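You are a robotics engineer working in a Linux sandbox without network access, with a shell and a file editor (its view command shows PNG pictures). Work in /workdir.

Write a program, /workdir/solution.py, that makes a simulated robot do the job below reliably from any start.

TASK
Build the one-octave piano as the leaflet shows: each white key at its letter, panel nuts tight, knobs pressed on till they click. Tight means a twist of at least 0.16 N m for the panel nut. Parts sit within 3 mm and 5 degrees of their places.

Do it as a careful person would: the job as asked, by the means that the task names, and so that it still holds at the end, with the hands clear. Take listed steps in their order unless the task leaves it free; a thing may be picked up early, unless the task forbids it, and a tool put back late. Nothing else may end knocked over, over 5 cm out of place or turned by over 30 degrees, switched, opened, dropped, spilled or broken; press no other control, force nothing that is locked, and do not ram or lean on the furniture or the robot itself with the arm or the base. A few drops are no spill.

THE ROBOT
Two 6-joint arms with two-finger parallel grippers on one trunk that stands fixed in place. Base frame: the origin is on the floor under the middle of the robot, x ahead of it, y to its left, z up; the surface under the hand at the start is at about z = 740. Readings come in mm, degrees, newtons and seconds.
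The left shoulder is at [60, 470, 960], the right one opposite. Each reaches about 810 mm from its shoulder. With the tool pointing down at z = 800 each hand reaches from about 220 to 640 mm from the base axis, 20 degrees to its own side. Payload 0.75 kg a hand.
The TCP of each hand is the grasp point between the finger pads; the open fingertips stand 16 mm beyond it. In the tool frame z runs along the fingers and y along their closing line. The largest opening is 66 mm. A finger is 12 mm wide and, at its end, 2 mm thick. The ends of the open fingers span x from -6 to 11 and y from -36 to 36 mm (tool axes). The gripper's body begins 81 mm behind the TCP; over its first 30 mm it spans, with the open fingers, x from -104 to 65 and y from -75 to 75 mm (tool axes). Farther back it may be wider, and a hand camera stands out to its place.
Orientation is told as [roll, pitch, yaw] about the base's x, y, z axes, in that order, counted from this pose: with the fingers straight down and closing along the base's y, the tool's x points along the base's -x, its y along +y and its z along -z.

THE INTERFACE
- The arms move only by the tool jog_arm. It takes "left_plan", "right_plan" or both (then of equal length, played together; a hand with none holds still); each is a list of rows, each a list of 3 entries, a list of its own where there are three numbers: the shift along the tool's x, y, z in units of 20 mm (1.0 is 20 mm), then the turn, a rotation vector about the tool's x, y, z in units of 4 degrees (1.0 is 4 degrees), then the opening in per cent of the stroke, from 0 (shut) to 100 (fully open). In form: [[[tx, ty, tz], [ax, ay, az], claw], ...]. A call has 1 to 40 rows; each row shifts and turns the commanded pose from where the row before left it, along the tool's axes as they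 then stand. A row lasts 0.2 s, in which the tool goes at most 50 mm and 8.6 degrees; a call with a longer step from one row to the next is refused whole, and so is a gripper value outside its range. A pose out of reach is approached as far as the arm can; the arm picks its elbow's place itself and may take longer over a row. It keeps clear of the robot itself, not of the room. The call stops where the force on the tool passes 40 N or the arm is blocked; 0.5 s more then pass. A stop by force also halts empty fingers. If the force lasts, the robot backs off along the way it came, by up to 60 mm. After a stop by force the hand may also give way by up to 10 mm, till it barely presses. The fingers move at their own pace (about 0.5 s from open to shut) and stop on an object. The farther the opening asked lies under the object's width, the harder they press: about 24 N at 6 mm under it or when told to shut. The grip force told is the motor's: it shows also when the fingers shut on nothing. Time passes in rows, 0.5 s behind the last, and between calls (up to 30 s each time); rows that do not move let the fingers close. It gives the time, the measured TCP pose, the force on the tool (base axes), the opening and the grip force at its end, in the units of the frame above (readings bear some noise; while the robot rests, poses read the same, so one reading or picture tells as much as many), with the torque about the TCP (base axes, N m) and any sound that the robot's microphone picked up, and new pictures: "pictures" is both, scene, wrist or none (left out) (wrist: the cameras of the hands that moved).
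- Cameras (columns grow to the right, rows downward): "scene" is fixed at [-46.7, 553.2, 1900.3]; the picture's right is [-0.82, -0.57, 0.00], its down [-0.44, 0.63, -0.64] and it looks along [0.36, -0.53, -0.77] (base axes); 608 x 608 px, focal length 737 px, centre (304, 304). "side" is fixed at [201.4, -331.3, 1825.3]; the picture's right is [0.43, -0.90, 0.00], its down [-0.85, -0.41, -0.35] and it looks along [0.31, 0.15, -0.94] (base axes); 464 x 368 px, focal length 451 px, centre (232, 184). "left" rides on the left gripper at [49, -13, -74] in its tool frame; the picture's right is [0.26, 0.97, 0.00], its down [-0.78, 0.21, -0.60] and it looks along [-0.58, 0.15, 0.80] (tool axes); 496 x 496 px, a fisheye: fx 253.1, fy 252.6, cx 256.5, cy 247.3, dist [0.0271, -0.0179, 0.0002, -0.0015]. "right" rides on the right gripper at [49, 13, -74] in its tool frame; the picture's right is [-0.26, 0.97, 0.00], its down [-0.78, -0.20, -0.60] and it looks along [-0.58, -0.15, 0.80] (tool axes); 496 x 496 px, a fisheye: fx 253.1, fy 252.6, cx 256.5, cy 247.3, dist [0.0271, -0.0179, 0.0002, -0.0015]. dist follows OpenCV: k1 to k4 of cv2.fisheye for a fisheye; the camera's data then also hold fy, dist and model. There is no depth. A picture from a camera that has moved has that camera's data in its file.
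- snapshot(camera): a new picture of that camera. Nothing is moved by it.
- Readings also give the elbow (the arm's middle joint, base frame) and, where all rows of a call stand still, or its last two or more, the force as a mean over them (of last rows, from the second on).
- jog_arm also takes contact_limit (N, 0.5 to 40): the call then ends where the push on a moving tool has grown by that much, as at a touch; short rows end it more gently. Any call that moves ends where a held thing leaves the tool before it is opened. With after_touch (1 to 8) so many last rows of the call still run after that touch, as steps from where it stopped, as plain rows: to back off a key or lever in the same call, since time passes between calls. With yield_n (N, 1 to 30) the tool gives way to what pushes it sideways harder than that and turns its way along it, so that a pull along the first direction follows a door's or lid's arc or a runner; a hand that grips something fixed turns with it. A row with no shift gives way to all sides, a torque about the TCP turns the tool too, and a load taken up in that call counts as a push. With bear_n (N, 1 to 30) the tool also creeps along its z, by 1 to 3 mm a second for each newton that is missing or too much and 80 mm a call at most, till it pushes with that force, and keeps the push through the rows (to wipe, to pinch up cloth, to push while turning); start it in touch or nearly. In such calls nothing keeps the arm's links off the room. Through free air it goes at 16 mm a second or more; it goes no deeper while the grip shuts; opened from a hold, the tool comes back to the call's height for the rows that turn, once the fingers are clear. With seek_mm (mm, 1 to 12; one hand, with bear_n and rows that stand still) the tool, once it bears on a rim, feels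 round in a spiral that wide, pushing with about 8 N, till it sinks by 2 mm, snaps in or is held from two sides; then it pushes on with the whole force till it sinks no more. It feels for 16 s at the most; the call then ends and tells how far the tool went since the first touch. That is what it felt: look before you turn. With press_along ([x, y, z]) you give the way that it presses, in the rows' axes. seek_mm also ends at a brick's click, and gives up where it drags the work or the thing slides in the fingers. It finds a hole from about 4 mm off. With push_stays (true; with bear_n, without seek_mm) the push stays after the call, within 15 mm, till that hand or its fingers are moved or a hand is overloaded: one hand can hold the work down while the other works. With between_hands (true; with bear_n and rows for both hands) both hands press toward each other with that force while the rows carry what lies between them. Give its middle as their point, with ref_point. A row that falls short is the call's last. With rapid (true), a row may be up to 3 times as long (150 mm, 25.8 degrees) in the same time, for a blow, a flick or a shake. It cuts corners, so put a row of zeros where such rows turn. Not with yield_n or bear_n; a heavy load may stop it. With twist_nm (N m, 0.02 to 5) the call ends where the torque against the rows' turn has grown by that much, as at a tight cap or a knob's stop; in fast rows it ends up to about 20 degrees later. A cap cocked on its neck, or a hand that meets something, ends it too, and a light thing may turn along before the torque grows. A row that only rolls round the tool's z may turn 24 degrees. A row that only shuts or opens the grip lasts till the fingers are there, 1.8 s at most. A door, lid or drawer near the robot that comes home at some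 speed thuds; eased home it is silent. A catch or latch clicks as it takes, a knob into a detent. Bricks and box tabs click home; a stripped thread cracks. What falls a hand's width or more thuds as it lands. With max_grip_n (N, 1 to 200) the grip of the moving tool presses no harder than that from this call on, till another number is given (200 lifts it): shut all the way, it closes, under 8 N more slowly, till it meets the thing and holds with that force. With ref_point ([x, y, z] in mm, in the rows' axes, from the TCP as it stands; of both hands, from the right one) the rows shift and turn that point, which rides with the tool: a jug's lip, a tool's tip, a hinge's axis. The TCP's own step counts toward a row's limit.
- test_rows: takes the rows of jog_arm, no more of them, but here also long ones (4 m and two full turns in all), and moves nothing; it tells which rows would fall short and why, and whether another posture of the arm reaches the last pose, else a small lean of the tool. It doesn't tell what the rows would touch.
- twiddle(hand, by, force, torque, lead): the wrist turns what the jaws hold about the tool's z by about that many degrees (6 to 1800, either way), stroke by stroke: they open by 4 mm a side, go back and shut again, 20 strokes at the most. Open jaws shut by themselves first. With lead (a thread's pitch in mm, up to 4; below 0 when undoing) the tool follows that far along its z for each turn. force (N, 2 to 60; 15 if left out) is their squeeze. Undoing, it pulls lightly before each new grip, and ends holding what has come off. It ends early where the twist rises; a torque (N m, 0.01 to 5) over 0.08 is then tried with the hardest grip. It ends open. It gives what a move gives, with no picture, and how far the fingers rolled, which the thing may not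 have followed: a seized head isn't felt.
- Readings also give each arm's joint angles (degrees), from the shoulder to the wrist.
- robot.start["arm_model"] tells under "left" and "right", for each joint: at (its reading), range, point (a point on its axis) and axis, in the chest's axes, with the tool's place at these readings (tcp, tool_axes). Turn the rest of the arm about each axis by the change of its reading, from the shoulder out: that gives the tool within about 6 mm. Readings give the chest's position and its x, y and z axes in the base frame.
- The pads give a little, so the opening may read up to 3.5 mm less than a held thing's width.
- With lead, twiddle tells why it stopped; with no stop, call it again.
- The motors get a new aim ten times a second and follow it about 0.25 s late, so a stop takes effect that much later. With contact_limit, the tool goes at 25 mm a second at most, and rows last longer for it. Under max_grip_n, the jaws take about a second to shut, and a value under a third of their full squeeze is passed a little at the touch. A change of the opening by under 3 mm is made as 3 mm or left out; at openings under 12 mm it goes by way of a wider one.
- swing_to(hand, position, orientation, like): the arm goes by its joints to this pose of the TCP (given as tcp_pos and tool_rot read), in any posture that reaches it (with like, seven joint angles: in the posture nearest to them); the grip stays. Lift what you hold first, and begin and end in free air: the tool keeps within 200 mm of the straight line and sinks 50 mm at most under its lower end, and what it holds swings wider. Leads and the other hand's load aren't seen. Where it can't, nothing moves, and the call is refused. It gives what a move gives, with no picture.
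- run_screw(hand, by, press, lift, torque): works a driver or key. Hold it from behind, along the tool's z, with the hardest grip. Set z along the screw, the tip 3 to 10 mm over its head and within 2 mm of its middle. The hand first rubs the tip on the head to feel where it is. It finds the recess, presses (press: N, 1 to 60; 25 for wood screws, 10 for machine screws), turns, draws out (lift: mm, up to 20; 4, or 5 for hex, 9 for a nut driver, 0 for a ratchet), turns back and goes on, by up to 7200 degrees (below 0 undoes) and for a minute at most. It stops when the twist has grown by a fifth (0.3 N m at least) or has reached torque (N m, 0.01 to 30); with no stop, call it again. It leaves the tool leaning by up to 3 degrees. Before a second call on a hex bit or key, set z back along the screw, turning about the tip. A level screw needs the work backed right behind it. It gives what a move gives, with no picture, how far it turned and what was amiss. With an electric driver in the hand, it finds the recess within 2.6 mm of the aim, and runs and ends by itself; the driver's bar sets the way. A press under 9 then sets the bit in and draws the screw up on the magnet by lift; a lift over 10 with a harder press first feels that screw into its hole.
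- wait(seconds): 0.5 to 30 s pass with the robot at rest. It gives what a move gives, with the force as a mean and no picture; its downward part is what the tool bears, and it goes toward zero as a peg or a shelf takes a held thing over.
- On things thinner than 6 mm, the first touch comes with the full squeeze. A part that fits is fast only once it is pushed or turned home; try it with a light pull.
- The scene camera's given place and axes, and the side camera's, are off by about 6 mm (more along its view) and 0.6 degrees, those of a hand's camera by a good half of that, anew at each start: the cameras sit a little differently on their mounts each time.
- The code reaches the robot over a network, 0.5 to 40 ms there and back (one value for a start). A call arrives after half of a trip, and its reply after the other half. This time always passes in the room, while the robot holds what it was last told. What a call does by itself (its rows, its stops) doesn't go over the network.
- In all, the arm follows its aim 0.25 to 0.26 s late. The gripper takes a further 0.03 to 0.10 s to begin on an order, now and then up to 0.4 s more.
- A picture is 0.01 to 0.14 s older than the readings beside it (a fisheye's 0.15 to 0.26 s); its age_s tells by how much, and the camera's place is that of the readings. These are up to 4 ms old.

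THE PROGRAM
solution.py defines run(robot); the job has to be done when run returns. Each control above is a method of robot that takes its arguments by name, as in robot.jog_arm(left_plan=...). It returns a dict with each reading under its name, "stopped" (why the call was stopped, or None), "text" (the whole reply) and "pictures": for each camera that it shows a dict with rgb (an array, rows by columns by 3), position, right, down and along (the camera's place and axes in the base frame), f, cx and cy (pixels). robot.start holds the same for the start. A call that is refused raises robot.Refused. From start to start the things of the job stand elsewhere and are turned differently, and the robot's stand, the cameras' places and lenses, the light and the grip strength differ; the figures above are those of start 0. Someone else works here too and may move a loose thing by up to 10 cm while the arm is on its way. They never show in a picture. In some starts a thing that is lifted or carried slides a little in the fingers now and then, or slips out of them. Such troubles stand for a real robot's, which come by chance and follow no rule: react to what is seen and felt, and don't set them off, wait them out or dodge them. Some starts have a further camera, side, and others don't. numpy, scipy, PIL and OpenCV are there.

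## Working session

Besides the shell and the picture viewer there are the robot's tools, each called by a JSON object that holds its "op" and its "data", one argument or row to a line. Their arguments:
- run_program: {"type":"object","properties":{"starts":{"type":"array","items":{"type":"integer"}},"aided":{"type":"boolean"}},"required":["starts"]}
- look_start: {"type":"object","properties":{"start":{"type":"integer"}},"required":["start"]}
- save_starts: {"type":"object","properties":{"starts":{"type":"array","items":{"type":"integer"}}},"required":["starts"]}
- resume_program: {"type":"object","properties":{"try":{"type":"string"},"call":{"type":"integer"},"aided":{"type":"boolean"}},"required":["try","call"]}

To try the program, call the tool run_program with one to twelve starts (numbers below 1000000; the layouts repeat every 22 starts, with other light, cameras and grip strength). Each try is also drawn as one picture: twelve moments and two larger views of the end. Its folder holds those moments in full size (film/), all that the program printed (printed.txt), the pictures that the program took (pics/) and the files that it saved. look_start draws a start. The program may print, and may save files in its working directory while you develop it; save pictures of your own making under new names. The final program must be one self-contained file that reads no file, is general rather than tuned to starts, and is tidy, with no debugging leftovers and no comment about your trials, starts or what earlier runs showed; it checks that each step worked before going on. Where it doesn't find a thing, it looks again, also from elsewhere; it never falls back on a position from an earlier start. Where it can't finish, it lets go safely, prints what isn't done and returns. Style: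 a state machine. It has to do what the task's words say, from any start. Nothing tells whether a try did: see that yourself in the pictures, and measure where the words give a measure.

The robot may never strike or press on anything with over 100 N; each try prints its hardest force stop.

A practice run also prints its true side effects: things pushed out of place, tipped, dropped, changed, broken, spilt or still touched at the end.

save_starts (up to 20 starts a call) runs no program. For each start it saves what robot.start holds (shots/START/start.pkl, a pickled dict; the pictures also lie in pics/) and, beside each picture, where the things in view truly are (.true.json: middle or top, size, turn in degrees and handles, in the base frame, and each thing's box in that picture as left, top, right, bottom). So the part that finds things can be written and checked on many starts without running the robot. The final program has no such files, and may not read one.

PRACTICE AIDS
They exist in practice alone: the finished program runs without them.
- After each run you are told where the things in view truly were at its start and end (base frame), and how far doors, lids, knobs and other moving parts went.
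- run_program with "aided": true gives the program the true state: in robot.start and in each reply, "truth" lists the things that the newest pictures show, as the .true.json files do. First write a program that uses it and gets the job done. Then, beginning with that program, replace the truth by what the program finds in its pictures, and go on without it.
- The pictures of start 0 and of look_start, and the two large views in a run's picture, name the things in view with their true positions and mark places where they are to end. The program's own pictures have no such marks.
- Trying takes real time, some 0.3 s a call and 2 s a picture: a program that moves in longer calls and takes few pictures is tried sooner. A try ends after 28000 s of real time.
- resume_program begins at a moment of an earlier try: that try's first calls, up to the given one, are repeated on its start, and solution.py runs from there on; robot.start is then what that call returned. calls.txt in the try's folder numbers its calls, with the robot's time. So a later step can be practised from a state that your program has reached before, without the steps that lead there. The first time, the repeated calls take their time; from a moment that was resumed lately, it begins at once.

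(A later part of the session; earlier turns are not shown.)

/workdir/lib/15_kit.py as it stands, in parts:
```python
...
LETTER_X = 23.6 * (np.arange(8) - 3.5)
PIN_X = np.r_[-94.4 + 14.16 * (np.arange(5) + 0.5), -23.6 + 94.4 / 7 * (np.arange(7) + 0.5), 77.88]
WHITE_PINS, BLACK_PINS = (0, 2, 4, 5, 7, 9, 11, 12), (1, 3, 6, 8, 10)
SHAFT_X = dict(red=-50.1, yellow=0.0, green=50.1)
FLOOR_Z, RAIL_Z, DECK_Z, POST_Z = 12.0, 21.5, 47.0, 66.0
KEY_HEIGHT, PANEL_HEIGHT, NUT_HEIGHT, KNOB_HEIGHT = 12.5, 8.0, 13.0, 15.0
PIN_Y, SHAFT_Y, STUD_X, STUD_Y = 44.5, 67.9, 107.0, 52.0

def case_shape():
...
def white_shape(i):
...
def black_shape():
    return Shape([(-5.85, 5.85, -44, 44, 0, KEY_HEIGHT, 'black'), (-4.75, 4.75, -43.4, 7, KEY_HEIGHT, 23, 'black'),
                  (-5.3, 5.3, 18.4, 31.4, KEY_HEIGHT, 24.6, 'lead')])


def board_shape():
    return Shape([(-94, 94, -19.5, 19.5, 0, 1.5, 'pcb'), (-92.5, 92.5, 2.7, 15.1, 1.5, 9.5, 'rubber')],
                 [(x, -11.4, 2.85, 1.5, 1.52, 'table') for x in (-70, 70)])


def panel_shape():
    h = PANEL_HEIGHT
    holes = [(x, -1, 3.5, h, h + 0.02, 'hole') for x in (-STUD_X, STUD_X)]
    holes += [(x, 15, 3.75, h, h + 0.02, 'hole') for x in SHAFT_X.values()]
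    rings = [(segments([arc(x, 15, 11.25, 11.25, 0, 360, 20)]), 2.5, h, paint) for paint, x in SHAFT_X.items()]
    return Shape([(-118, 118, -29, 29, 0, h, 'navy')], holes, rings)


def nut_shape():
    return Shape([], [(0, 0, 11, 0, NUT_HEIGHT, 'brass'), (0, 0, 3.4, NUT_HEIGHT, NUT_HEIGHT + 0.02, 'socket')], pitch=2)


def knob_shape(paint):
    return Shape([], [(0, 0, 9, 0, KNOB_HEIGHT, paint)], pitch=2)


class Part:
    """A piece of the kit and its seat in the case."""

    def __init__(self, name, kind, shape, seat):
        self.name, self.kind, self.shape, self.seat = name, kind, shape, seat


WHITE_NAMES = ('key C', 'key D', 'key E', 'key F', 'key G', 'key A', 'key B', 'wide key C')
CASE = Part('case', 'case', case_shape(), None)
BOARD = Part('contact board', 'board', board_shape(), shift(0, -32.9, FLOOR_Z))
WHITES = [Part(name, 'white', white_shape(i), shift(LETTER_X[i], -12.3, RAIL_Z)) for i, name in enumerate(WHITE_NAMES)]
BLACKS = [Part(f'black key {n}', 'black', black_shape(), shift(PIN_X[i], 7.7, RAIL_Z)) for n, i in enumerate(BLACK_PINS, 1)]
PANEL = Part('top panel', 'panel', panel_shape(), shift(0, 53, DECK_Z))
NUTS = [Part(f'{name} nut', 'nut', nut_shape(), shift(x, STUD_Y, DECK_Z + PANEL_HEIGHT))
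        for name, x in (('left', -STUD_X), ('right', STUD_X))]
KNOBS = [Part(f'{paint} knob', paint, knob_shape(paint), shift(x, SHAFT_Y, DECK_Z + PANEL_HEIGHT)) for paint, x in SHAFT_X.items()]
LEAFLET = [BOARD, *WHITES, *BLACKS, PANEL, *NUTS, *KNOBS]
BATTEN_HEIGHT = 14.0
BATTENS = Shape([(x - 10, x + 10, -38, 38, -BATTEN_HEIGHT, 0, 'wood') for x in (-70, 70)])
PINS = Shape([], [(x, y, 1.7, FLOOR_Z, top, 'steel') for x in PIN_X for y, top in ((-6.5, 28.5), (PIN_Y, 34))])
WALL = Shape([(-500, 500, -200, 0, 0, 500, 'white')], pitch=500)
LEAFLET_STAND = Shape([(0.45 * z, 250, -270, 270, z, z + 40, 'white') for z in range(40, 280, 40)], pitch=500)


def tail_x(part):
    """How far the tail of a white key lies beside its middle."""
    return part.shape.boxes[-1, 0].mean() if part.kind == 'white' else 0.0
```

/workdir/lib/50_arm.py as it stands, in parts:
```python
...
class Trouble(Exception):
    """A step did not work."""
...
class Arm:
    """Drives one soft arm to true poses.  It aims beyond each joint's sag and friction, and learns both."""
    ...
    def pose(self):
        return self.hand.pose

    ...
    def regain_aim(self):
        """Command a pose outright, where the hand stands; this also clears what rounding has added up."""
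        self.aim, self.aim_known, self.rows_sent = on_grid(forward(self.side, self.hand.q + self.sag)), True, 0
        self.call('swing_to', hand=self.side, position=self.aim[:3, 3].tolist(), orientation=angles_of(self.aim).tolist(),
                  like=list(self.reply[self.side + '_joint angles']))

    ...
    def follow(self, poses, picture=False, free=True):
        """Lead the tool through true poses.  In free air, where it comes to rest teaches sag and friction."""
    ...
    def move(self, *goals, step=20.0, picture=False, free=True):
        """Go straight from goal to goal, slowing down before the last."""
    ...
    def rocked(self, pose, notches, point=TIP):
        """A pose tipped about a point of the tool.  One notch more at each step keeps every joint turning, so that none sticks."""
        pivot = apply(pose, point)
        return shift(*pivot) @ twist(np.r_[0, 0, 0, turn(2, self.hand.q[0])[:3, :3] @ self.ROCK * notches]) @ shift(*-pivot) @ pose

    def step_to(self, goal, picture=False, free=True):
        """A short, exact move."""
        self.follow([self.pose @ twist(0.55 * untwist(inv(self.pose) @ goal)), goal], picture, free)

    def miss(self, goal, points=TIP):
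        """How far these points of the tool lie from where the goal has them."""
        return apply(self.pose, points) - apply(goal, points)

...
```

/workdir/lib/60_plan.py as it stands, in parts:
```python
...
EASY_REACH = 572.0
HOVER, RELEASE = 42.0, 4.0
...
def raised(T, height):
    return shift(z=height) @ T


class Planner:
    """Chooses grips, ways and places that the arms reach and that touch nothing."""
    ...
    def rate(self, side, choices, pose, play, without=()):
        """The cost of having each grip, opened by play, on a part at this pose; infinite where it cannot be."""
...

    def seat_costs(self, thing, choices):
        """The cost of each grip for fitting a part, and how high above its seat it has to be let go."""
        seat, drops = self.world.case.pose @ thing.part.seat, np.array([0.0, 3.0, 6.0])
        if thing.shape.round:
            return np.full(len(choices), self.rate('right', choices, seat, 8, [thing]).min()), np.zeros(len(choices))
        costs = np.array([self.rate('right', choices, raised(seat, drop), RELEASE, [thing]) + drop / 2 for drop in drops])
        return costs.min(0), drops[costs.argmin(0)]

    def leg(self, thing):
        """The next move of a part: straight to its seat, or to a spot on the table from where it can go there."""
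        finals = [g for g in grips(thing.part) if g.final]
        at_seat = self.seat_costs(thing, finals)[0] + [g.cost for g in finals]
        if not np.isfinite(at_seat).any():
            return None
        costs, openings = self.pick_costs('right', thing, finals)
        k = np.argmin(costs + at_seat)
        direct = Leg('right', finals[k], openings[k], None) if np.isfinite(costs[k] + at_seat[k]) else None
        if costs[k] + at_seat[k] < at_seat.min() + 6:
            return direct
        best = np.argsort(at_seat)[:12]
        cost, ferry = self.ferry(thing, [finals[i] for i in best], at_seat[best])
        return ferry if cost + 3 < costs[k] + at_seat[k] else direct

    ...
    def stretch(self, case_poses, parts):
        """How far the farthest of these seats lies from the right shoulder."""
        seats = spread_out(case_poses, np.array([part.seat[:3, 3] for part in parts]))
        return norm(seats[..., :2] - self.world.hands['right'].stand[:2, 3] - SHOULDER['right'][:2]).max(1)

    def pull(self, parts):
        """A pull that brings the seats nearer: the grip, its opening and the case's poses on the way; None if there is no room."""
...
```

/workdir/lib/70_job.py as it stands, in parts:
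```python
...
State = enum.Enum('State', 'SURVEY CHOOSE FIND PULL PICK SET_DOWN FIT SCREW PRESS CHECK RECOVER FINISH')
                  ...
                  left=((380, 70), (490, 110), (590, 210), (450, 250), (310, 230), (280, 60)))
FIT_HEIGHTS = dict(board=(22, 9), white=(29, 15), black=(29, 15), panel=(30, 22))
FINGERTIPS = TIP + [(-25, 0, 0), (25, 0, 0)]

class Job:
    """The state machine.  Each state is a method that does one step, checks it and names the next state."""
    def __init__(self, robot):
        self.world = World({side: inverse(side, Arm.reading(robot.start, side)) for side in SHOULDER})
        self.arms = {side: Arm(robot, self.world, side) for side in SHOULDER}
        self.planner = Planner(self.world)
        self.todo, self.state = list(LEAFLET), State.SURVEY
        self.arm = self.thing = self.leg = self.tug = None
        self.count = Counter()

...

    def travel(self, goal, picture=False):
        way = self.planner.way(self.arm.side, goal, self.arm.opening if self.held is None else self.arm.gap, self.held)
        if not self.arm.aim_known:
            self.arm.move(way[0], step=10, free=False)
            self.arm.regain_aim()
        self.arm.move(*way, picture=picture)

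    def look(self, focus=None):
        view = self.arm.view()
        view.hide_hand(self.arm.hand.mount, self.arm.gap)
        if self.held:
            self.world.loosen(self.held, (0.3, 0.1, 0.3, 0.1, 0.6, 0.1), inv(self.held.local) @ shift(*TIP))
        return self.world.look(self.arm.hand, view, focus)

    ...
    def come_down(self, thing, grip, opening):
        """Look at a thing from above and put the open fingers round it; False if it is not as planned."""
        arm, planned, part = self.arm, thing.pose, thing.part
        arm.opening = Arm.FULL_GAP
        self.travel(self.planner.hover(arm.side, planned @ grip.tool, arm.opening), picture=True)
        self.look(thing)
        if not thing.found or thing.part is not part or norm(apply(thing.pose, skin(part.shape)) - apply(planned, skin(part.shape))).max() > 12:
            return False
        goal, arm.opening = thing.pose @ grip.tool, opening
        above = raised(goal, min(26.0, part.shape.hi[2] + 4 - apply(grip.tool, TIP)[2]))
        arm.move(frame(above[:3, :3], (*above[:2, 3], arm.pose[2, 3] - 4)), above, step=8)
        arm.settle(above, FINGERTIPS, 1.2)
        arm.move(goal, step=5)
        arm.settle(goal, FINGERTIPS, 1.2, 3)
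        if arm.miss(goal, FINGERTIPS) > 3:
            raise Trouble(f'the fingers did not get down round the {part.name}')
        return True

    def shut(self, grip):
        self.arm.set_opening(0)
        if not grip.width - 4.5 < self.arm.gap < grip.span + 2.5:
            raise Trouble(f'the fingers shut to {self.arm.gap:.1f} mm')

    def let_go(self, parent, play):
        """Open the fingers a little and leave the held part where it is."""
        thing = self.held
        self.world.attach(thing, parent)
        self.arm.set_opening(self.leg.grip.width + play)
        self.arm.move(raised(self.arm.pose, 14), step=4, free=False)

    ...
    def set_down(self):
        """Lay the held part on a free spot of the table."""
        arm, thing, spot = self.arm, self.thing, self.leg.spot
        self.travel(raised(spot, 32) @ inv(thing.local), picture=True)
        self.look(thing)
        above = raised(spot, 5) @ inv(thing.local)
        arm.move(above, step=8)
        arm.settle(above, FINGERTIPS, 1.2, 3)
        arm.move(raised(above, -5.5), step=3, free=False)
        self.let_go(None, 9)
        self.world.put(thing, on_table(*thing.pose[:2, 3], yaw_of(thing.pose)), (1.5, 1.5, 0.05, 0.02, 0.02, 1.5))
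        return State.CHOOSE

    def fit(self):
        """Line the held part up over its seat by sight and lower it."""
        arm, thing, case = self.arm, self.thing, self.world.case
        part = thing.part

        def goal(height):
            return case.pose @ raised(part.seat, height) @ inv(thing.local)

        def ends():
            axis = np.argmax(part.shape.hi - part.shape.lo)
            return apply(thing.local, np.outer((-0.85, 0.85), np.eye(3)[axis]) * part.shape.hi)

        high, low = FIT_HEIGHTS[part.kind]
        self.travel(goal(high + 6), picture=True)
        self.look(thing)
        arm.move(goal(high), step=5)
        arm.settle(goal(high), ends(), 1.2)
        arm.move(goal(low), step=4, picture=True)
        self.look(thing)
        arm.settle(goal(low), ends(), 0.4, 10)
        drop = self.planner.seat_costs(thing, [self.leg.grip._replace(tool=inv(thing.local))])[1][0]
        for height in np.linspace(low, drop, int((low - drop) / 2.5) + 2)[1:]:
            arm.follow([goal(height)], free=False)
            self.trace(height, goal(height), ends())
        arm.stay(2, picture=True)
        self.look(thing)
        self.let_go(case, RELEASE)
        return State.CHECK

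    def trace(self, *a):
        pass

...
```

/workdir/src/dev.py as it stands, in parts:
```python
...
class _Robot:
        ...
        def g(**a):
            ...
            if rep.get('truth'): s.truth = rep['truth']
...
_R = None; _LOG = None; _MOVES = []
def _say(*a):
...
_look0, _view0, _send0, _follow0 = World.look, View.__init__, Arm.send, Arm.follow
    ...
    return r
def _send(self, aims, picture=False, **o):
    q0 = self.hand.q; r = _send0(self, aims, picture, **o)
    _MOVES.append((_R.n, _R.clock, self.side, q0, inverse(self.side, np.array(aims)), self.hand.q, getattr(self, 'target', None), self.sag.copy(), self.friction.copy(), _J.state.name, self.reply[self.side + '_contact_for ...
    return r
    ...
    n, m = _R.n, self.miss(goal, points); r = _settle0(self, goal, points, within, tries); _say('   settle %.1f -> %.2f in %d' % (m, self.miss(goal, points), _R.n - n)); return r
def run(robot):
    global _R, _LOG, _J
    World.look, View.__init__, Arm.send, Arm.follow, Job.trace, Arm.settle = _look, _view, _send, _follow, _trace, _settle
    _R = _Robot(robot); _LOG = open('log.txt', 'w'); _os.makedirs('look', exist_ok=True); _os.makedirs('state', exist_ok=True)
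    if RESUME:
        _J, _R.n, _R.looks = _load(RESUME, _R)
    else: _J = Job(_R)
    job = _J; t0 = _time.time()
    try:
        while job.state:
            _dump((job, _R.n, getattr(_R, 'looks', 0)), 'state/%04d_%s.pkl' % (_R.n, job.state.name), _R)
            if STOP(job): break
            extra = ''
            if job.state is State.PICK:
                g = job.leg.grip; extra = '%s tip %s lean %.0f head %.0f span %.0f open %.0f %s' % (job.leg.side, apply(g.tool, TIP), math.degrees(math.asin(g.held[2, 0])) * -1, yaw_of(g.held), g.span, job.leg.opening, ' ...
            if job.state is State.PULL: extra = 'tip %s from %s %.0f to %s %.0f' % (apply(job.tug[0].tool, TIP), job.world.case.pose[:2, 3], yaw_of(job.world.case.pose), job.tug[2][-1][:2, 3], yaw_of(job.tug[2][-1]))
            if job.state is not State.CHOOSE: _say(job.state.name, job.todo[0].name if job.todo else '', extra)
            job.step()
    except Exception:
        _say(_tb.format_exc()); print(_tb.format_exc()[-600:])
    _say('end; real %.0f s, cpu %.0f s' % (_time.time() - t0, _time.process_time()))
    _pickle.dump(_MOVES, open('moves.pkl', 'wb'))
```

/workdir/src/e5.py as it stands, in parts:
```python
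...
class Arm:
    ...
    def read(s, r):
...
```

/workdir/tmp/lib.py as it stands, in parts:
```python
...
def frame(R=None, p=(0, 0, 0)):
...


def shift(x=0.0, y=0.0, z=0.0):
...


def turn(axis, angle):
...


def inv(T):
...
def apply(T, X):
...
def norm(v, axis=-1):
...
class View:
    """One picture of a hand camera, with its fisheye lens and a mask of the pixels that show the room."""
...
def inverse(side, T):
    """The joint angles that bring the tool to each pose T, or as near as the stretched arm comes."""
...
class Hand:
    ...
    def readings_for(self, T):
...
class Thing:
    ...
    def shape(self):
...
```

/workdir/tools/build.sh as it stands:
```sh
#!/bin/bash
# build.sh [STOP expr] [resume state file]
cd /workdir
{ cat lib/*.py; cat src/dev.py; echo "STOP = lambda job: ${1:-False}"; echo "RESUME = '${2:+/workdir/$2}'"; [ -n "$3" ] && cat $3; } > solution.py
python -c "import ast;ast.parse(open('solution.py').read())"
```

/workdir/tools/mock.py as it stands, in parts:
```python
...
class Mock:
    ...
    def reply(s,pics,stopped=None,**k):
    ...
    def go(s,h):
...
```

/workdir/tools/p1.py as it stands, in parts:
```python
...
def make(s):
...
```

```bash
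cd /workdir; cp -r lib old/lib_ctx_a; python - <<'EOF'
import re
s=open('lib/15_kit.py').read()
old=s[s.index('class Part:'):s.index('BATTEN_HEIGHT = 14.0')]
new='''class Part:
    """A piece of the kit, its seat in the case, and its sockets: each with how high above the seat it meets its pin."""

    def __init__(self, name, kind, shape, seat=None, sockets=()):
        self.name, self.kind, self.shape, self.seat = name, kind, shape, seat
        self.sockets, self.meets = np.reshape(sockets, (-1, 3)) * (1, 1, 0), np.reshape(sockets, (-1, 3))[:, 2]


def key(name, kind, shape, x, y, pin_x):
    return Part(name, kind, shape, shift(x, y, KEY_Z), [(pin_x - x, pin_y - y, top - KEY_Z) for pin_y, top in KEY_PINS])


def cap(name, kind, shape, x, y):
    return Part(name, kind, shape, shift(x, y, DECK_Z + PANEL_HEIGHT), [(0, 0, POST_Z - DECK_Z - PANEL_HEIGHT)])


WHITE_NAMES = ('key C', 'key D', 'key E', 'key F', 'key G', 'key A', 'key B', 'wide key C')
CASE = Part('case', 'case', case_shape())
BOARD = Part('contact board', 'board', board_shape(), shift(0, -32.9, 10.8), [(x, -11.4, 7.4) for x in (-70, 70)])
WHITES = [key(name, 'white', white_shape(i), LETTER_X[i], -11.5, PIN_X[WHITE_PINS[i]]) for i, name in enumerate(WHITE_NAMES)]
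BLACKS = [key(f'black key {n}', 'black', black_shape(), PIN_X[i], 8.5, PIN_X[i]) for n, i in enumerate(BLACK_PINS, 1)]
PANEL = Part('top panel', 'panel', panel_shape(), shift(0, 53, DECK_Z), [(x, -1, POST_Z - DECK_Z) for x in (-STUD_X, STUD_X)])
NUTS = [cap(f'{name} nut', 'nut', nut_shape(), x, STUD_Y) for name, x in (('left', -STUD_X), ('right', STUD_X))]
KNOBS = [cap(f'{paint} knob', paint, knob_shape(paint), x, SHAFT_Y) for paint, x in SHAFT_X.items()]
LEAFLET = [BOARD, *WHITES, *BLACKS, PANEL, *NUTS, *KNOBS]
'''
s=s.replace(old,new)
s=s.replace("PIN_Y, SHAFT_Y, STUD_X, STUD_Y = 44.5, 67.9, 107.0, 52.0","SHAFT_Y, STUD_X, STUD_Y, KEY_Z = 67.9, 107.0, 52.0, 20.35\nKEY_PINS = ((45.3, 34.0), (-5.7, 28.5))")
s=s.replace("for y, top in ((-6.5, 28.5), (PIN_Y, 34))","for y, top in KEY_PINS")
open('lib/15_kit.py','w').write(s)

s=open('lib/60_plan.py').read()
old=s[s.index('    def seat_costs('):s.index('    def leg(')]
new='''    def seat_costs(self, thing, choices, seat):
        """The cost of each grip for fitting a part, and how high above its seat it has to be let go."""
        drops = np.array([0.0, 3.0, 6.0])
        costs = np.array([self.rate('right', choices, raised(self.world.case.pose @ seat, drop), RELEASE, [thing]) + drop / 2 for drop in drops])
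        return costs.min(0), drops[costs.argmin(0)]

    def fitting(self, thing, grip):
        """The seat of a held part, turned as suits the wrist if the part is round, and the height to let go at."""
        options, grip = [], grip._replace(tool=inv(thing.local), span=grip.width)
        for yaw in range(0, 360, 15) if thing.shape.round else [0]:
            seat = thing.part.seat @ turn(2, yaw)
            cost, drop = self.seat_costs(thing, [grip], seat)
            roll = self.world.hands['right'].readings_for(self.world.case.pose @ seat @ grip.tool)[5]
            options.append((cost[0] + abs(roll) / 100, seat, drop[0]))
        return min(options, key=lambda o: o[0])

'''
s=s.replace(old,new)
s=s.replace("""        at_seat = self.seat_costs(thing, finals)[0] + [g.cost for g in finals]
""","""        at_seat = self.seat_costs(thing, finals, thing.part.seat)[0] + [g.cost for g in finals]
        if thing.shape.round:
            at_seat[:] = at_seat.min()
""")
open('lib/60_plan.py','w').write(s)

s=open('lib/70_job.py').read()
s=s.replace("""FIT_HEIGHTS = dict(board=(22, 9), white=(29, 15), black=(29, 15), panel=(30, 22))
""","")
old=s[s.index('    def travel('):s.index('    def look(')]
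new='''    def travel(self, goal, picture=False):
        arm = self.arm
        way = self.planner.way(arm.side, goal, arm.opening if self.held is None else arm.gap, self.held)
        if not arm.aim_known or arm.rows_sent > 150:
            arm.move(way[0], step=10, free=False)
            arm.regain_aim()
        arm.move(*way, picture=picture)

'''
s=s.replace(old,new)
old=s[s.index("        goal, arm.opening = thing.pose @ grip.tool, opening"):s.index('    def shut(')]
new='''        goal, arm.opening = thing.pose @ grip.tool, opening
        above = arm.rocked(raised(goal, 25), -3)
        arm.move(frame(above[:3, :3], (*above[:2, 3], arm.pose[2, 3] - 4)), above, step=8)
        for notches, height in ((-2, 15), (-1, 6), (0, 0)):
            arm.step_to(arm.rocked(raised(goal, height), notches))
        if norm(arm.miss(goal, FINGERTIPS)).max() > 3:
            raise Trouble(f'the fingers did not get down round the {part.name}')
        return True

'''
s=s.replace(old,new)
old=s[s.index("        above = raised(spot, 5) @ inv(thing.local)"):s.index("        self.let_go(None, 9)")]
new='''        for notches, height in ((-2.5, 20), (-1.5, 11), (-0.5, 4), (0, -0.5)):
            arm.step_to(arm.rocked(raised(spot, height) @ inv(thing.local), notches), free=height > 0)
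'''
s=s.replace(old,new)
old=s[s.index("    def fit(self):"):s.index("    def trace(")]
new='''    def over_seat(self, height):
        """The tool's pose that has the held part at this height over its seat."""
        thing, meet = self.thing, self.thing.part.meets.max()
        return self.arm.rocked(self.world.case.pose @ raised(self.seat, height) @ inv(thing.local), min(0, (meet - height) / 5),
                               apply(thing.local, thing.part.sockets.mean(0)))

    def socket_heights(self):
        """How high above its seat each socket of the part is."""
        return apply(inv(self.world.case.pose @ self.thing.part.seat) @ self.thing.pose, self.thing.part.sockets)[:, 2]

    def ease_down(self, start, end):
        """Lower the held part in small steps and look; True if its sockets have come along."""
        heights = np.linspace(start, end, int((start - end) / 1.6) + 2)[1:]
        for height in heights:
            self.arm.follow([self.over_seat(height)], picture=height == heights[-1], free=False)
            self.trace(height)
        self.look(self.thing)
        self.trace('sockets', self.socket_heights())
        return (self.socket_heights() < np.maximum(self.thing.part.meets - 2, end + 2)).all()

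    def fit(self):
        """Line the held part up over its pins by sight and lower it onto them."""
        arm, thing = self.arm, self.thing
        part, meet = thing.part, thing.part.meets.max()
        cost, self.seat, drop = self.planner.fitting(thing, self.leg.grip)
        self.travel(self.over_seat(meet + 18), picture=True)
        self.look(thing)
        for attempt in range(4):
            for height in (12, 7, 2, -2):
                arm.step_to(self.over_seat(meet + height), picture=height == 7, free=height > 0)
                self.trace(meet + height)
                if height == 7:
                    self.look(thing)
            cost, _, drop = self.planner.fitting(thing, self.leg.grip)
            if thing.shape.round:
                return State.SCREW if part.kind == 'nut' else State.PRESS
            if self.ease_down(meet - 2, meet - 5) and self.ease_down(meet - 5, min(drop, meet - 6)):
                self.let_go(self.world.case, RELEASE)
                return State.CHECK
            arm.move(self.over_seat(meet + 17), step=4, picture=True, free=False)
            self.look(thing)
        raise Trouble('it does not go onto its pins')

'''
s=s.replace(old,new)
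s=s.replace("self.arm = self.thing = self.leg = self.tug = None","self.arm = self.thing = self.leg = self.tug = self.seat = None")
open('lib/70_job.py','w').write(s)

s=open('src/dev.py').read()
old=s[s.index("def _send(self"):s.index("def run(robot)")]
new='''def _send(self, aims, *a, **o):
    q0 = self.hand.q; r = _send0(self, aims, *a, **o)
    if len(aims): _MOVES.append((_R.n, _R.clock, self.side, q0, inverse(self.side, np.array(aims)), self.hand.q, getattr(self, 'target', None), self.sag.copy(), self.friction.copy(), _J.state.name, self.reply[self.side + '_contact_force'], self.gap))
    self.target = None
    return r
def _follow(self, poses, *a, **k):
    self.target = self.hand.readings_for(poses[-1]); return _follow0(self, poses, *a, **k)
def _trace(self, *a):
    if not isinstance(a[0], str):
        h = a[0]; R = self.world.case.pose[:3, :3]
        _say('   h %.1f' % h, (self.arm.miss(self.over_seat(h), apply(self.thing.local, self.thing.part.sockets)) @ R).ravel(), np.array(self.arm.reply['right_contact_force']), self.arm.gap)
    else: _say('  ', *a)
'''
s=s.replace(old,new)
s=s.replace("World.look, View.__init__, Arm.send, Arm.follow, Job.trace, Arm.settle = _look, _view, _send, _follow, _trace, _settle","World.look, View.__init__, Arm.send, Arm.follow, Job.trace = _look, _view, _send, _follow, _trace")
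s=s.replace("    else: _J = Job(_R)\n","    else: _J = Job(_R)\n    if 'PREPARE' in globals(): PREPARE(_J)\n")
open('src/dev.py','w').write(s)
EOF
cat > src/x_panel.py <<'EOF'
def PREPARE(job):
    if not RESUME: job.todo = [PANEL, *NUTS, *KNOBS]
EOF
tools/build.sh "job.state in (State.SCREW, State.PRESS)" "" src/x_panel.py && timeout 500 python tools/mock.py 0; cat tmp/mock0/log.txt | cut -c1-200 | tail -60
```

```text
Not done: top panel, left nut, right nut, red knob, yellow knob, green knob
[0 0s] SURVEY top panel 
[10 18s] look 0010_001 r 3.8s jump 6.2 case 0.95/409  +case +contact board +key G +key D +key C +black key 1 +top panel poor: 
[10 18s] look 0010_002 r 2.1s jump 0.3 case 0.97/460  +wide key C +yellow knob key C=>key B poor: 
[10 18s] look 0010_003 r 1.7s jump 0.2 case 0.94/309  +key C +key F +black key 2 +left nut +red knob poor: 
[10 18s] look 0010_004 r 0.8s jump 0.3 case 0.95/175  +black key 3 poor: 
[10 18s] look 0010_005 r 0.9s jump 0.3 case 0.76/4  +right nut poor: 
[10 18s] look 0010_006 r 0.6s jump 0.1 case 0.94/73  poor: 
[10 18s] look 0010_007 r 0.7s jump 0.2 case 0.94/417  poor: 
[17 33s] look 0017_008 l 1.5s jump 9.6 case 0.94/54  +key E +key A +black key 4 +green knob poor: 
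[17 33s] look 0017_009 l 0.8s jump 1.9 case 0.94/185  +black key 5 poor: 
[17 33s] look 0017_010 l 0.3s jump 1.0 case 0.95/164  poor: 
[17 33s] look 0017_011 l 0.1s jump 0.4 case 0.92/72  poor: 
[17 33s] look 0017_012 l 0.1s jump 0.4 case 0.00/0  poor: 
[17 33s] look 0017_013 l 0.1s jump 0.3 case 0.93/124  poor: 
[17 33s] FIND top panel 
[17 33s] PULL top panel tip [-25.   -79.9   14.07] from [ 584.99 -125.17] -92 to [ 568.76 -153.24] -85
[19 42s] look 0019_014 r 0.2s jump 0.1 case 0.98/485 case 0.98/485 poor: 
[29 55s] look 0029_015 r 0.3s jump 0.1 case 0.98/623 case 0.98/623 poor: 
[29 55s] FINISH top panel 
[29 55s] end; real 21 s, cpu 21 s
```

```bash
cd /workdir; cat tools/p1.py; cat tools/lay.py | head -40
```

```text
exec(open('/workdir/tools/lay.py').read().split("if __name__")[0])
WALLS={1:-686,2:-642,4:-644,7:-696,12:-634,17:-642}
def make(s):
    w=World({sd:inverse(sd,shift(300,SHOULDER[sd][1]*.9,1000)@DOWN) for sd in SHOULDER})
    for part,T in tworld(s): w.put(w.thing(part),T,[.1]*6)
    ymin=min(t.pose[1,3] for t in w.things if t.found)
    w.fixtures[WALL]=on_table(500,WALLS.get(s,min(-620,ymin-65)),0); w.note_fixtures(); return w
def lean(g): return round(math.degrees(math.asin(np.clip(-g.tool[2,0],-1,1))))*-1
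def sim(s):
    w=make(s); P=Planner(w); todo=[p for p in LEAFLET]; out=[]; ims=[]; t0=time.process_time(); pulls=0
    while todo:
        part=todo[0]; t=w.thing(part)
        if not t.found:
            if part.shape.round: out.append('%.0f'%P.stretch(w.case.pose[None],[part])[0])
            else: out.append(part.name+' absent')
            todo.pop(0); continue
        need=todo if part is PANEL else [part]
        if P.stretch(w.case.pose[None],need)[0]>EASY_REACH+(50 if part is BOARD else 12) and pulls<8:
            r=P.pull(todo)
            if r:
                g,o,poses=r; pulls+=1; w.case.local=poses[-1]; out.append('PULL(%.0f,%.0f|%d mm, yaw %.0f)'%(*apply(g.tool,TIP)[:2],6*len(poses),yaw_of(inv(w.case_at_first)@w.case.pose))); continue
        for n in range(4):
            leg=P.leg(t)
            if leg is None:
                G=grips(part); d=[]
                for sd in SHOULDER:
                    tools=t.pose@np.array([g.tool for g in G]); d.append('%s reach %d rate %d dist %.0f'%(sd[0],np.isfinite(P.strain(sd,tools)).sum(),np.isfinite(P.pick_costs(sd,t,G)[0]).sum(),norm(t.pose[:2,3]-SHOULDER[sd][:2])))
                out.append('\n   **NO %s (%.0f,%.0f,%.0f) seat %d %s\n'%(part.name,*t.pose[:2,3],yaw_of(t.pose),np.isfinite(P.seat_costs(t,[g for g in G if g.final])[0]).sum(),d)); break
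            out.append('%s:%s%d%s'%(part.name.split()[-1],leg.side[0],-lean(leg.grip),('s%d'%norm(untwist(inv(leg.grip.held)@leg.grip.tool)[3:]) if leg.grip.span!=leg.grip.width else '')+(''  if leg.spot is None else '>(%.0f,%.0f)'%tuple(leg.spot[:2,3]))))
            if leg.spot is None: break
            t.local=leg.spot
        t.parent,t.local=w.case,part.seat; todo.pop(0)
    print(s,'%.0fs'%(time.process_time()-t0),' '.join(out),'moved %.0f'%norm(w.case.pose[:2,3]-w.case_at_first[:2,3]),flush=True)
for s in map(int,sys.argv[1:]): sim(s)
exec(open('/workdir/tools/dl.py').read())
def tworld(s):
    """list of (part,pose) from truth"""
    T=truth(s); out=[]; wi=0; bi=0
    seen=set()
    sc=json.load(open(f'/workdir/shots/{s%22}/pics/000_scene.true.json'))['things']
    for t in T:
        n=t['name']; x,y=t['centre'][:2]
        if n=='piano case': out.append((CASE,on_table(x,y,t['yaw'])))
        elif n=='contact board': out.append((BOARD,on_table(x,y,t['yaw'])))
        elif n=='top panel': out.append((PANEL,on_table(x,y,t['yaw'],14)))
        elif n=='wide piano key': out.append((WHITES[7],on_table(x,y,t['yaw'])))
        elif n=='white piano key': out.append((WHITES[min(wi,6)],on_table(x,y,t['yaw']))); wi+=1
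        elif n=='black piano key': out.append((BLACKS[min(bi,4)],on_table(x,y,t['yaw']))); bi+=1
    return out
def topmap(items,k=0.5,extra=()):
    im=np.full((int(620*k),int(1000*k),3),200,np.uint8)
    f=lambda p:(int((350-p[1])*k),int((800-p[0])*k))
    for s in SHOULDER.values():
        for r in (600,): cv2.circle(im,f(s),int(r*k),(150,150,255),1)
    for part,T in items:
        for b,c in zip(part.shape.boxes,part.shape.faces[5::6]):
            P=apply(T,[(b[0,i],b[1,j],0) for i,j in ((0,0),(1,0),(1,1),(0,1))])
            cv2.fillConvexPoly(im,np.array([f(p) for p in P]),tuple(float(v)*(1.2 if part.kind=='white' else 1) for v in c[::-1]))
        if part.shape.round: cv2.circle(im,f(T[:3,3]),int(part.shape.hi[0]*k),tuple(float(v) for v in part.shape.faces[5][::-1]),-1)
        if part.kind=='white': cv2.putText(im,part.name[-1],f(apply(T,(0,-51,0))),0,.4,(0,0,255))
    for p in extra: cv2.circle(im,f(p),2,(255,0,255),-1)
    return im
if __name__=='__main__':
    montage([topmap(tworld(s),.375) for s in range(22)],'tmp/a.png',4)
```

```bash
cd /workdir; cat > tools/p2.py <<'EOF'
exec(open('/workdir/tools/p1.py').read().split("def sim")[0])
for s in range(22):
    w=make(s); P=Planner(w); todo=[PANEL,*NUTS,*KNOBS]; st=[P.stretch(w.case.pose[None],todo)[0]]
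    for i in range(5):
        if st[-1]<EASY_REACH+12: break
        r=P.pull(todo)
        if not r: break
        w.case.local=r[2][-1]; st.append(P.stretch(w.case.pose[None],todo)[0])
    leg=P.leg(w.thing(PANEL))
    print(s,np.round(st),None if leg is None else (leg.side,leg.spot is None),flush=True)
EOF
timeout 550 python tools/p2.py
```

```text
0 [737. 701.] None
1 [656. 615.] ('right', True)
2 [699. 649.] ('right', True)
3 [761. 719.] None
4 [710. 668.] ('right', True)
5 [763. 711.] None
6 [772. 736.] None
7 [694. 617.] ('right', True)
8 [688. 648.] ('right', True)
9 [670. 644.] ('right', True)
10 [760. 713.] None
11 [752. 721.] None
12 [668. 630.] ('right', True)
13 [689. 651.] ('right', True)
14 [702. 674.] ('right', True)
15 [747. 711.] ('right', True)
16 [683. 622.] ('right', True)
17 [686. 597.] ('right', True)
18 [673. 630.] ('right', True)
19 [744. 710.] None
20 [712. 656.] ('right', True)
21 [702. 665.] ('right', True)
```

{"op": "run_program", "data": {
  "starts": [7,17,1],
  "aided": true
}}

```text
start 7: the program ran to its end; ended at 170 s after 69 calls; force stops 0; side effects: none; picture: runs/018_start7/film.png
truly, at the start (base frame, mm): piano case middle [591.0, -201.0, 773.0], turned -90.0 degrees; contact board middle [401.0, -196.0, 745.0], turned -84.0 degrees; white piano key middle [538.0, -417.0, 752.0], turned -91.0 degrees; white piano key middle [404.0, -12.0, 752.0], turned -92.0 degrees; white piano key middle [496.0, 108.0, 752.0], turned -100.0 degrees; white piano key middle [606.0, -361.0, 752.0], turned -93.0 degrees; white piano key middle [358.0, -414.0, 752.0], turned -96.0 degrees; white piano key middle [638.0, 198.0, 752.0], turned -10.0 degrees; white piano key middle [367.0, -346.0, 752.0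], turned -74.0 degrees; wide piano key middle [572.0, -23.0, 752.0], turned -71.0 degrees; black piano key middle [584.0, 54.0, 752.0], turned -83.0 degrees; black piano key middle [352.0, 44.0, 752.0], turned -105.0 degrees; black piano key middle [532.0, -475.0, 752.0], turned 72.0 degrees; black piano key middle [482.0, 221.0, 752.0], turned 6.0 degrees; black piano key middle [502.0, -569.0, 752.0], turned -109.0 degrees; top panel middle [322.0, -174.0, 758.0], turned -90.0 degrees
truly, at the end (base frame, mm): piano case middle [519.0, -221.0, 773.0], turned -85.0 degrees; contact board middle [401.0, -196.0, 745.0], turned -84.0 degrees; white piano key middle [538.0, -417.0, 752.0], turned -91.0 degrees; white piano key middle [404.0, -12.0, 752.0], turned -92.0 degrees; white piano key middle [496.0, 108.0, 752.0], turned -100.0 degrees; white piano key middle [606.0, -361.0, 752.0], turned -93.0 degrees; white piano key middle [358.0, -414.0, 752.0], turned -96.0 degrees; white piano key middle [638.0, 198.0, 752.0], turned -10.0 degrees; white piano key middle [367.0, -346.0, 752.0], turned -74.0 degrees; wide piano key middle [572.0, -23.0, 752.0], turned -71.0 degrees; black piano key middle [584.0, 54.0, 752.0], turned -83.0 degrees; black piano key middle [352.0, 44.0, 752.0], turned -105.0 degrees; black piano key middle [532.0, -475.0, 752.0], turned 72.0 degrees; black piano key middle [482.0, 221.0, 752.0], turned 6.0 degrees; black piano key middle [502.0, -569.0, 752.0], turned -109.0 degrees; top panel middle [571.0, -216.0, 790.0], turned -85.0 degrees
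Not done: left nut, right nut, red knob, yellow knob, green knob

start 17: the program ran to its end; ended at 217 s after 63 calls; force stops 0; side effects: none; picture: runs/018_start17/film.png
truly, at the start (base frame, mm): piano case middle [610.0, -117.0, 773.0], turned 86.0 degrees; contact board middle [455.0, -136.0, 745.0], turned 99.0 degrees; white piano key middle [585.0, -368.0, 752.0], turned -83.0 degrees; white piano key middle [429.0, 43.0, 752.0], turned -90.0 degrees; white piano key middle [587.0, 165.0, 752.0], turned -65.0 degrees; white piano key middle [590.0, -311.0, 752.0], turned 91.0 degrees; white piano key middle [411.0, -375.0, 752.0], turned -100.0 degrees; white piano key middle [677.0, 274.0, 752.0], turned -115.0 degrees; white piano key middle [415.0, -304.0, 752.0], turned -99.0 degrees; wide piano key middle [624.0, 44.0, 752.0], turned -85.0 degrees; black piano key middle [633.0, 92.0, 752.0], turned -85.0 degrees; black piano key middle [438.0, 94.0, 752.0], turned -93.0 degrees; black piano key middle [598.0, -421.0, 752.0], turned -106.0 degrees; black piano key middle [445.0, 184.0, 752.0], turned -99.0 degrees; black piano key middle [535.0, -543.0, 752.0], turned 18.0 degrees; top panel middle [349.0, -130.0, 758.0], turned -90.0 degrees
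truly, at the end (base frame, mm): piano case middle [610.0, -117.0, 773.0], turned 86.0 degrees; contact board middle [455.0, -136.0, 745.0], turned 99.0 degrees; white piano key middle [585.0, -368.0, 752.0], turned -83.0 degrees; white piano key middle [429.0, 43.0, 752.0], turned -90.0 degrees; white piano key middle [587.0, 165.0, 752.0], turned -65.0 degrees; white piano key middle [590.0, -311.0, 752.0], turned 91.0 degrees; white piano key middle [411.0, -375.0, 752.0], turned -100.0 degrees; white piano key middle [677.0, 274.0, 752.0], turned -115.0 degrees; white piano key middle [415.0, -304.0, 752.0], turned -99.0 degrees; wide piano key middle [624.0, 44.0, 752.0], turned -85.0 degrees; black piano key middle [633.0, 92.0, 752.0], turned -85.0 degrees; black piano key middle [438.0, 94.0, 752.0], turned -93.0 degrees; black piano key middle [598.0, -421.0, 752.0], turned -106.0 degrees; black piano key middle [445.0, 184.0, 752.0], turned -99.0 degrees; black piano key middle [535.0, -543.0, 752.0], turned 18.0 degrees; top panel middle [349.0, -130.0, 758.0], turned -90.0 degrees
Not done: top panel, left nut, right nut, red knob, yellow knob, green knob

start 1: the program ran to its end; ended at 147 s after 58 calls; force stops 0; side effects: none; picture: runs/018_start1/film.png
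truly, at the start (base frame, mm): piano case middle [523.0, -177.0, 773.0], turned -94.0 degrees; contact board middle [383.0, -210.0, 745.0], turned -90.0 degrees; white piano key middle [542.0, -436.0, 752.0], turned -77.0 degrees; white piano key middle [380.0, 1.0, 752.0], turned -91.0 degrees; white piano key middle [508.0, 126.0, 752.0], turned 155.0 degrees; white piano key middle [556.0, -348.0, 752.0], turned -87.0 degrees; white piano key middle [380.0, -415.0, 752.0], turned -87.0 degrees; white piano key middle [626.0, 218.0, 752.0], turned 113.0 degrees; white piano key middle [330.0, -353.0, 752.0], turned -90.0 degrees; wide piano key middle [562.0, -17.0, 752.0], turned -90.0 degrees; black piano key middle [633.0, 68.0, 752.0], turned -179.0 degrees; black piano key middle [343.0, -62.0, 752.0], turned -93.0 degrees; black piano key middle [531.0, -517.0, 752.0], turned 106.0 degrees; black piano key middle [384.0, 85.0, 752.0], turned -68.0 degrees; black piano key middle [453.0, -565.0, 752.0], turned -2.0 degrees; top panel middle [298.0, -206.0, 758.0], turned -86.0 degrees
truly, at the end (base frame, mm): piano case middle [499.0, -193.0, 773.0], turned -86.0 degrees; contact board middle [383.0, -210.0, 745.0], turned -90.0 degrees; white piano key middle [542.0, -436.0, 752.0], turned -77.0 degrees; white piano key middle [380.0, 1.0, 752.0], turned -91.0 degrees; white piano key middle [508.0, 126.0, 752.0], turned 155.0 degrees; white piano key middle [556.0, -348.0, 752.0], turned -87.0 degrees; white piano key middle [380.0, -415.0, 752.0], turned -87.0 degrees; white piano key middle [626.0, 218.0, 752.0], turned 113.0 degrees; white piano key middle [330.0, -353.0, 752.0], turned -90.0 degrees; wide piano key middle [562.0, -17.0, 752.0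], turned -90.0 degrees; black piano key middle [633.0, 68.0, 752.0], turned -179.0 degrees; black piano key middle [343.0, -62.0, 752.0], turned -93.0 degrees; black piano key middle [531.0, -517.0, 752.0], turned 106.0 degrees; black piano key middle [384.0, 85.0, 752.0], turned -68.0 degrees; black piano key middle [453.0, -565.0, 752.0], turned -2.0 degrees; top panel middle [551.0, -189.0, 790.0], turned -86.0 degrees
Not done: left nut, right nut, red knob, yellow knob, green knob
```

```bash
cd /workdir; for s in 7 1; do echo == $s; sed -n '15,$p' runs/018_start$s/log.txt | cut -c1-190; done; sed -n '15,$p' runs/018_start17/log.txt | cut -c1-150 | head -20
```

```text
== 7
[17 57s] FIND top panel 
[17 57s] PULL top panel tip [-25.  -79.9  13.2] from [ 590.1 -215.6] -92 to [ 515.84 -221.87] -86
[19 74s] look 0019_014 r 0.2s jump 1.7 case 0.68/394 case 0.68/394 poor: 
[29 94s] look 0029_015 r 0.4s jump 0.4 case 0.76/641 case 0.76/641 poor: 
[29 94s] PULL top panel tip [ 25.  -79.9  13.2] from [ 530.16 -227.9 ] -86 to [ 512.8  -232.31] -87
[30 104s] look 0030_016 r 0.2s jump 0.6 case 0.64/544 case 0.64/544 poor: 
[42 125s] look 0042_017 r 0.3s jump 0.2 case 0.75/649 case 0.75/649 poor: 
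[42 125s] PICK top panel right tip [0.   0.   1.64] lean -5 head 180 span 58 open 70 
[43 135s] look 0043_018 r 0.1s jump 1.1 case 0.73/117 top panel 0.80/308 poor: 
[49 144s] FIT top panel 
[50 148s] look 0050_019 r 0.2s jump 0.5 case 0.66/216 top panel 0.88/236 poor: 
[50 148s]    in hand [ 0.22  0.02 -0.85  0.    0.3   0.13] to seat [ 1.74 -1.39 35.    3.05  0.01 -0.23]
[51 149s]    h 31.0 [ 0.15 -2.5  -2.38  0.14 -1.63 -1.82] [-7.8 -3.8  0.1] 57.5
[52 150s]    h 26.0 [-0.28 -0.22 -0.95 -0.28  0.39 -1.57] [-9.1 -3.2 -0.2] 57.5
[52 150s] look 0052_020 r 0.2s jump 0.2 case 0.65/212 top panel 0.86/235 poor: 
[52 150s]    in hand [ 0.21  0.02 -0.9  -0.01  0.31  0.13] to seat [-0.15 -0.12 24.98  1.24 -0.24  0.16]
[53 152s]    h 21.0 [ 0.19 -0.6  -0.96  0.18  0.2  -0.73] [-8.1 -3.9 -0.6] 57.5
[54 153s]    h 17.0 [ 0.12 -0.56  0.41  0.12 -0.77  0.64] [-7.7 -2.9  0.2] 57.5
[55 154s]    h 15.5 [0.02 0.13 1.25 0.02 0.31 0.4 ] [-7.  -3.1  0. ] 57.5
[56 155s]    h 14.0 [ 0.15  0.04 -0.53  0.15  0.27 -1.06] [-9.3 -2.8  0. ] 57.5
[56 155s] look 0056_021 r 0.2s jump 0.1 case 0.69/208 top panel 0.82/229 poor: 
[56 155s]    in hand [ 0.23  0.02 -0.95 -0.07  0.37  0.13] to seat [ 0.11  0.19 13.18  0.01  0.21  0.05]
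[56 155s]    sockets [13.58 12.78]
[57 156s]    h 12.4 [0.02 0.21 1.13 0.02 0.39 0.34] [-6.2 -3.7  0. ] 57.5
[58 157s]    h 10.9 [ 0.72 -1.06 -2.18  0.72 -1.14 -2.65] [2.9 0.5 0.7] 57.5
[59 158s]    h 9.3 [ 0.79 -0.61 -0.91  0.79 -0.69 -1.05] [-3.7 -1.9  0.3] 57.5
[60 159s]    h 7.8 [ 1.04 -1.13 -1.86  1.04 -1.17 -1.97] [ 7.8  3.3 -0.9] 57.5
[61 160s]    h 6.2 [ 0.95 -1.02 -0.3   0.95 -1.07 -0.42] [-8.6 -3.6 -0.5] 57.5
[62 161s]    h 4.7 [ 0.76  0.35 -0.95  0.76  0.27 -1.03] [-4.  -2.1 -0.3] 57.5
[63 162s]    h 3.1 [ 1.27 -0.9  -1.97  1.27 -0.94 -1.67] [9.4 4.  0.3] 57.5
[64 162s]    h 1.6 [ 0.13 -0.62  0.16  0.13 -0.98 -0.36] [-8.6 -4.2 -0.3] 57.5
[65 164s]    h 0.0 [-0.02 -0.12  1.58 -0.03 -0.56  0.46] [4.  2.  8.9] 57.5
[65 164s] look 0065_022 r 0.4s jump 0.2 case 0.64/260 top panel 0.82/201 poor: 
[65 164s]    in hand [ 0.21  0.02 -0.94 -0.08  0.25  0.14] to seat [-0.14 -0.36  0.87  0.31  0.12 -0.11]
[65 164s]    sockets [1.09 0.64]
[67 167s] CHECK top panel 
[69 170s] look 0069_023 r 0.2s jump 0.3 case 0.68/314 top panel 0.66/236 poor: 
[69 170s]    seated [ 0.09 -0.89  0.68  0.01 -0.01 -0.07]
[69 170s] FINISH left nut 
[69 170s] end; real 141 s, cpu 37 s
== 1
[17 58s] FIND top panel 
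[17 58s] PULL top panel tip [-25.  -79.9  13.2] from [ 524.68 -172.47] -93 to [ 499.13 -194.83] -87
[19 76s] look 0019_014 r 0.5s jump 1.0 case 0.57/484 case 0.57/484 poor: 
[29 97s] look 0029_015 r 0.3s jump 0.8 case 0.63/630 case 0.63/630 poor: 
[29 97s] PICK top panel right tip [0.  0.  1.2] lean -0 head 180 span 58 open 70 
[30 108s] look 0030_016 r 0.2s jump 0.9 case 0.82/109 top panel 0.86/301 poor: 
[36 116s] FIT top panel 
[39 122s] look 0039_017 r 0.3s jump 0.3 case 0.70/232 top panel 0.93/217 poor: 
[39 122s]    in hand [-0.3  -0.02 -1.06 -0.12  0.18  0.15] to seat [ 1.42 -1.26 33.81  3.01 -0.04  0.07]
[40 124s]    h 31.0 [ 1.14 -0.62 -3.28  1.13 -1.05 -2.76] [-8.2 -4.5  0.1] 57.6
[41 125s]    h 26.0 [-0.73  0.28 -1.16 -0.73 -0.19 -1.58] [-9.1 -4.6 -1.5] 57.6
[41 125s] look 0041_018 r 0.2s jump 0.3 case 0.67/225 top panel 0.92/217 poor: 
[41 125s]    in hand [-0.26 -0.03 -1.12 -0.16  0.2   0.15] to seat [-0.57  0.11 24.7   1.06 -0.24 -0.1 ]
[42 127s]    h 21.0 [-0.23 -0.53 -1.21 -0.24 -0.59 -1.05] [-7.8 -4.8 -0.1] 57.6
[43 128s]    h 17.0 [-0.02 -0.41  0.89 -0.02 -0.49  1.43] [-3.3 -2.   0.7] 57.6
[44 129s]    h 15.5 [-0.02 -0.94 -0.43 -0.02 -0.68  0.49] [-6.9 -4.4 -0.3] 57.6
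[45 130s]    h 14.0 [ 0.29 -0.87 -0.43  0.29 -0.63  0.49] [-7.5 -5.  -0.5] 57.6
[45 130s] look 0045_019 r 0.2s jump 0.2 case 0.69/219 top panel 0.89/213 poor: 
[45 130s]    in hand [-0.25 -0.03 -1.15 -0.16  0.2   0.15] to seat [ 0.1  -0.78 14.05 -0.17 -0.25 -0.  ]
[45 130s]    sockets [13.58 14.52]
[46 131s]    h 12.4 [ 1.14 -1.41 -3.17  1.14 -1.13 -2.96] [ 3.6  2.2 -0.3] 57.6
[47 132s]    h 10.9 [ 0.35 -0.94 -0.81  0.35 -0.64 -0.98] [-7.8 -4.  -0.7] 57.6
[48 133s]    h 9.3 [-0.62 -0.44 -0.04 -0.62 -0.13 -0.23] [-8.4 -5.4 -0.7] 57.6
[49 134s]    h 7.8 [ 0.71 -1.36 -2.    0.7  -1.1  -1.08] [1.5 1.5 0.7] 57.6
[50 135s]    h 6.2 [-0.16  0.09 -0.24 -0.16  0.37 -0.43] [-2.3 -2.1 -0.1] 57.6
[51 136s]    h 4.7 [-0.08 -0.11  1.32 -0.08  0.16  1.12] [ 1.6  0.  -1.5] 57.6
[52 137s]    h 3.1 [-0.27  0.03  2.78 -0.27  0.3   2.58] [ 3.8  2.5 -0.5] 57.6
[53 138s]    h 1.6 [ 0.21 -1.21 -0.48  0.21 -1.    0.06] [ 0.2 -1.4  2.3] 57.6
[54 139s]    h 0.0 [-0.08 -0.92  0.89 -0.08 -0.34  1.05] [ 0.  -0.3  2.5] 57.6
[54 139s] look 0054_020 r 0.2s jump 0.2 case 0.67/276 top panel 0.89/187 poor: 
[54 139s]    in hand [-0.24 -0.03 -1.16 -0.15  0.3   0.16] to seat [ 0.04 -0.53  1.09 -0.13  0.    0.15]
[54 139s]    sockets [1.09 1.09]
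[56 144s] CHECK top panel 
[58 147s] look 0058_021 r 0.3s jump 0.3 case 0.66/326 top panel 0.78/242 poor: 
[58 147s]    seated [ 0.15 -0.43  0.57 -0.01  0.13  0.15]
[58 147s] FINISH left nut 
[58 147s] end; real 123 s, cpu 33 s
[17 56s] FIND top panel 
[18 66s] look 0018_014 l 0.4s jump 0.6 case 0.64/379  poor: 
[19 68s] look 0019_015 l 0.6s jump 0.8 case 0.64/483  poor: 
[20 72s] look 0020_016 l 0.5s jump 1.0 case 0.80/157  poor: 
[21 75s] look 0021_017 l 0.4s jump 0.6 case 0.70/345  poor: 
[22 79s] look 0022_018 l 0.3s jump 0.2 case 0.00/0  poor: 
[23 82s] look 0023_019 l 0.4s jump 0.8 case 0.63/207  poor: 
[25 91s] look 0025_020 r 0.4s jump 0.8 case 0.69/167  poor: 
[26 94s] look 0026_021 r 0.4s jump 0.3 case 0.71/459  poor: 
[27 97s] look 0027_022 r 0.6s jump 0.6 case 0.79/203  poor: 
[28 101s] look 0028_023 r 0.5s jump 0.9 case 0.00/0  poor: 
[29 104s] look 0029_024 r 0.5s jump 0.4 case 0.00/0  poor: 
[30 108s] look 0030_025 r 0.5s jump 0.5 case 0.55/18  poor: 
[31 112s] look 0031_026 r 0.3s jump 0.7 case 0.80/4  poor: 
[32 118s] look 0032_027 r 0.4s jump 0.6 case 0.64/314  poor: 
[35 123s] look 0035_028 r 0.4s jump 0.3 case 0.66/533  poor: 
[36 126s] look 0036_029 r 0.4s jump 0.3 case 0.84/281  poor: 
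[37 130s] look 0037_030 r 0.4s jump 0.7 case 0.82/141  poor: 
[38 133s] look 0038_031 r 0.4s jump 0.8 case 0.71/359  poor: 
[39 137s] look 0039_032 r 0.4s jump 0.6 case 0.68/315  poor: 
```

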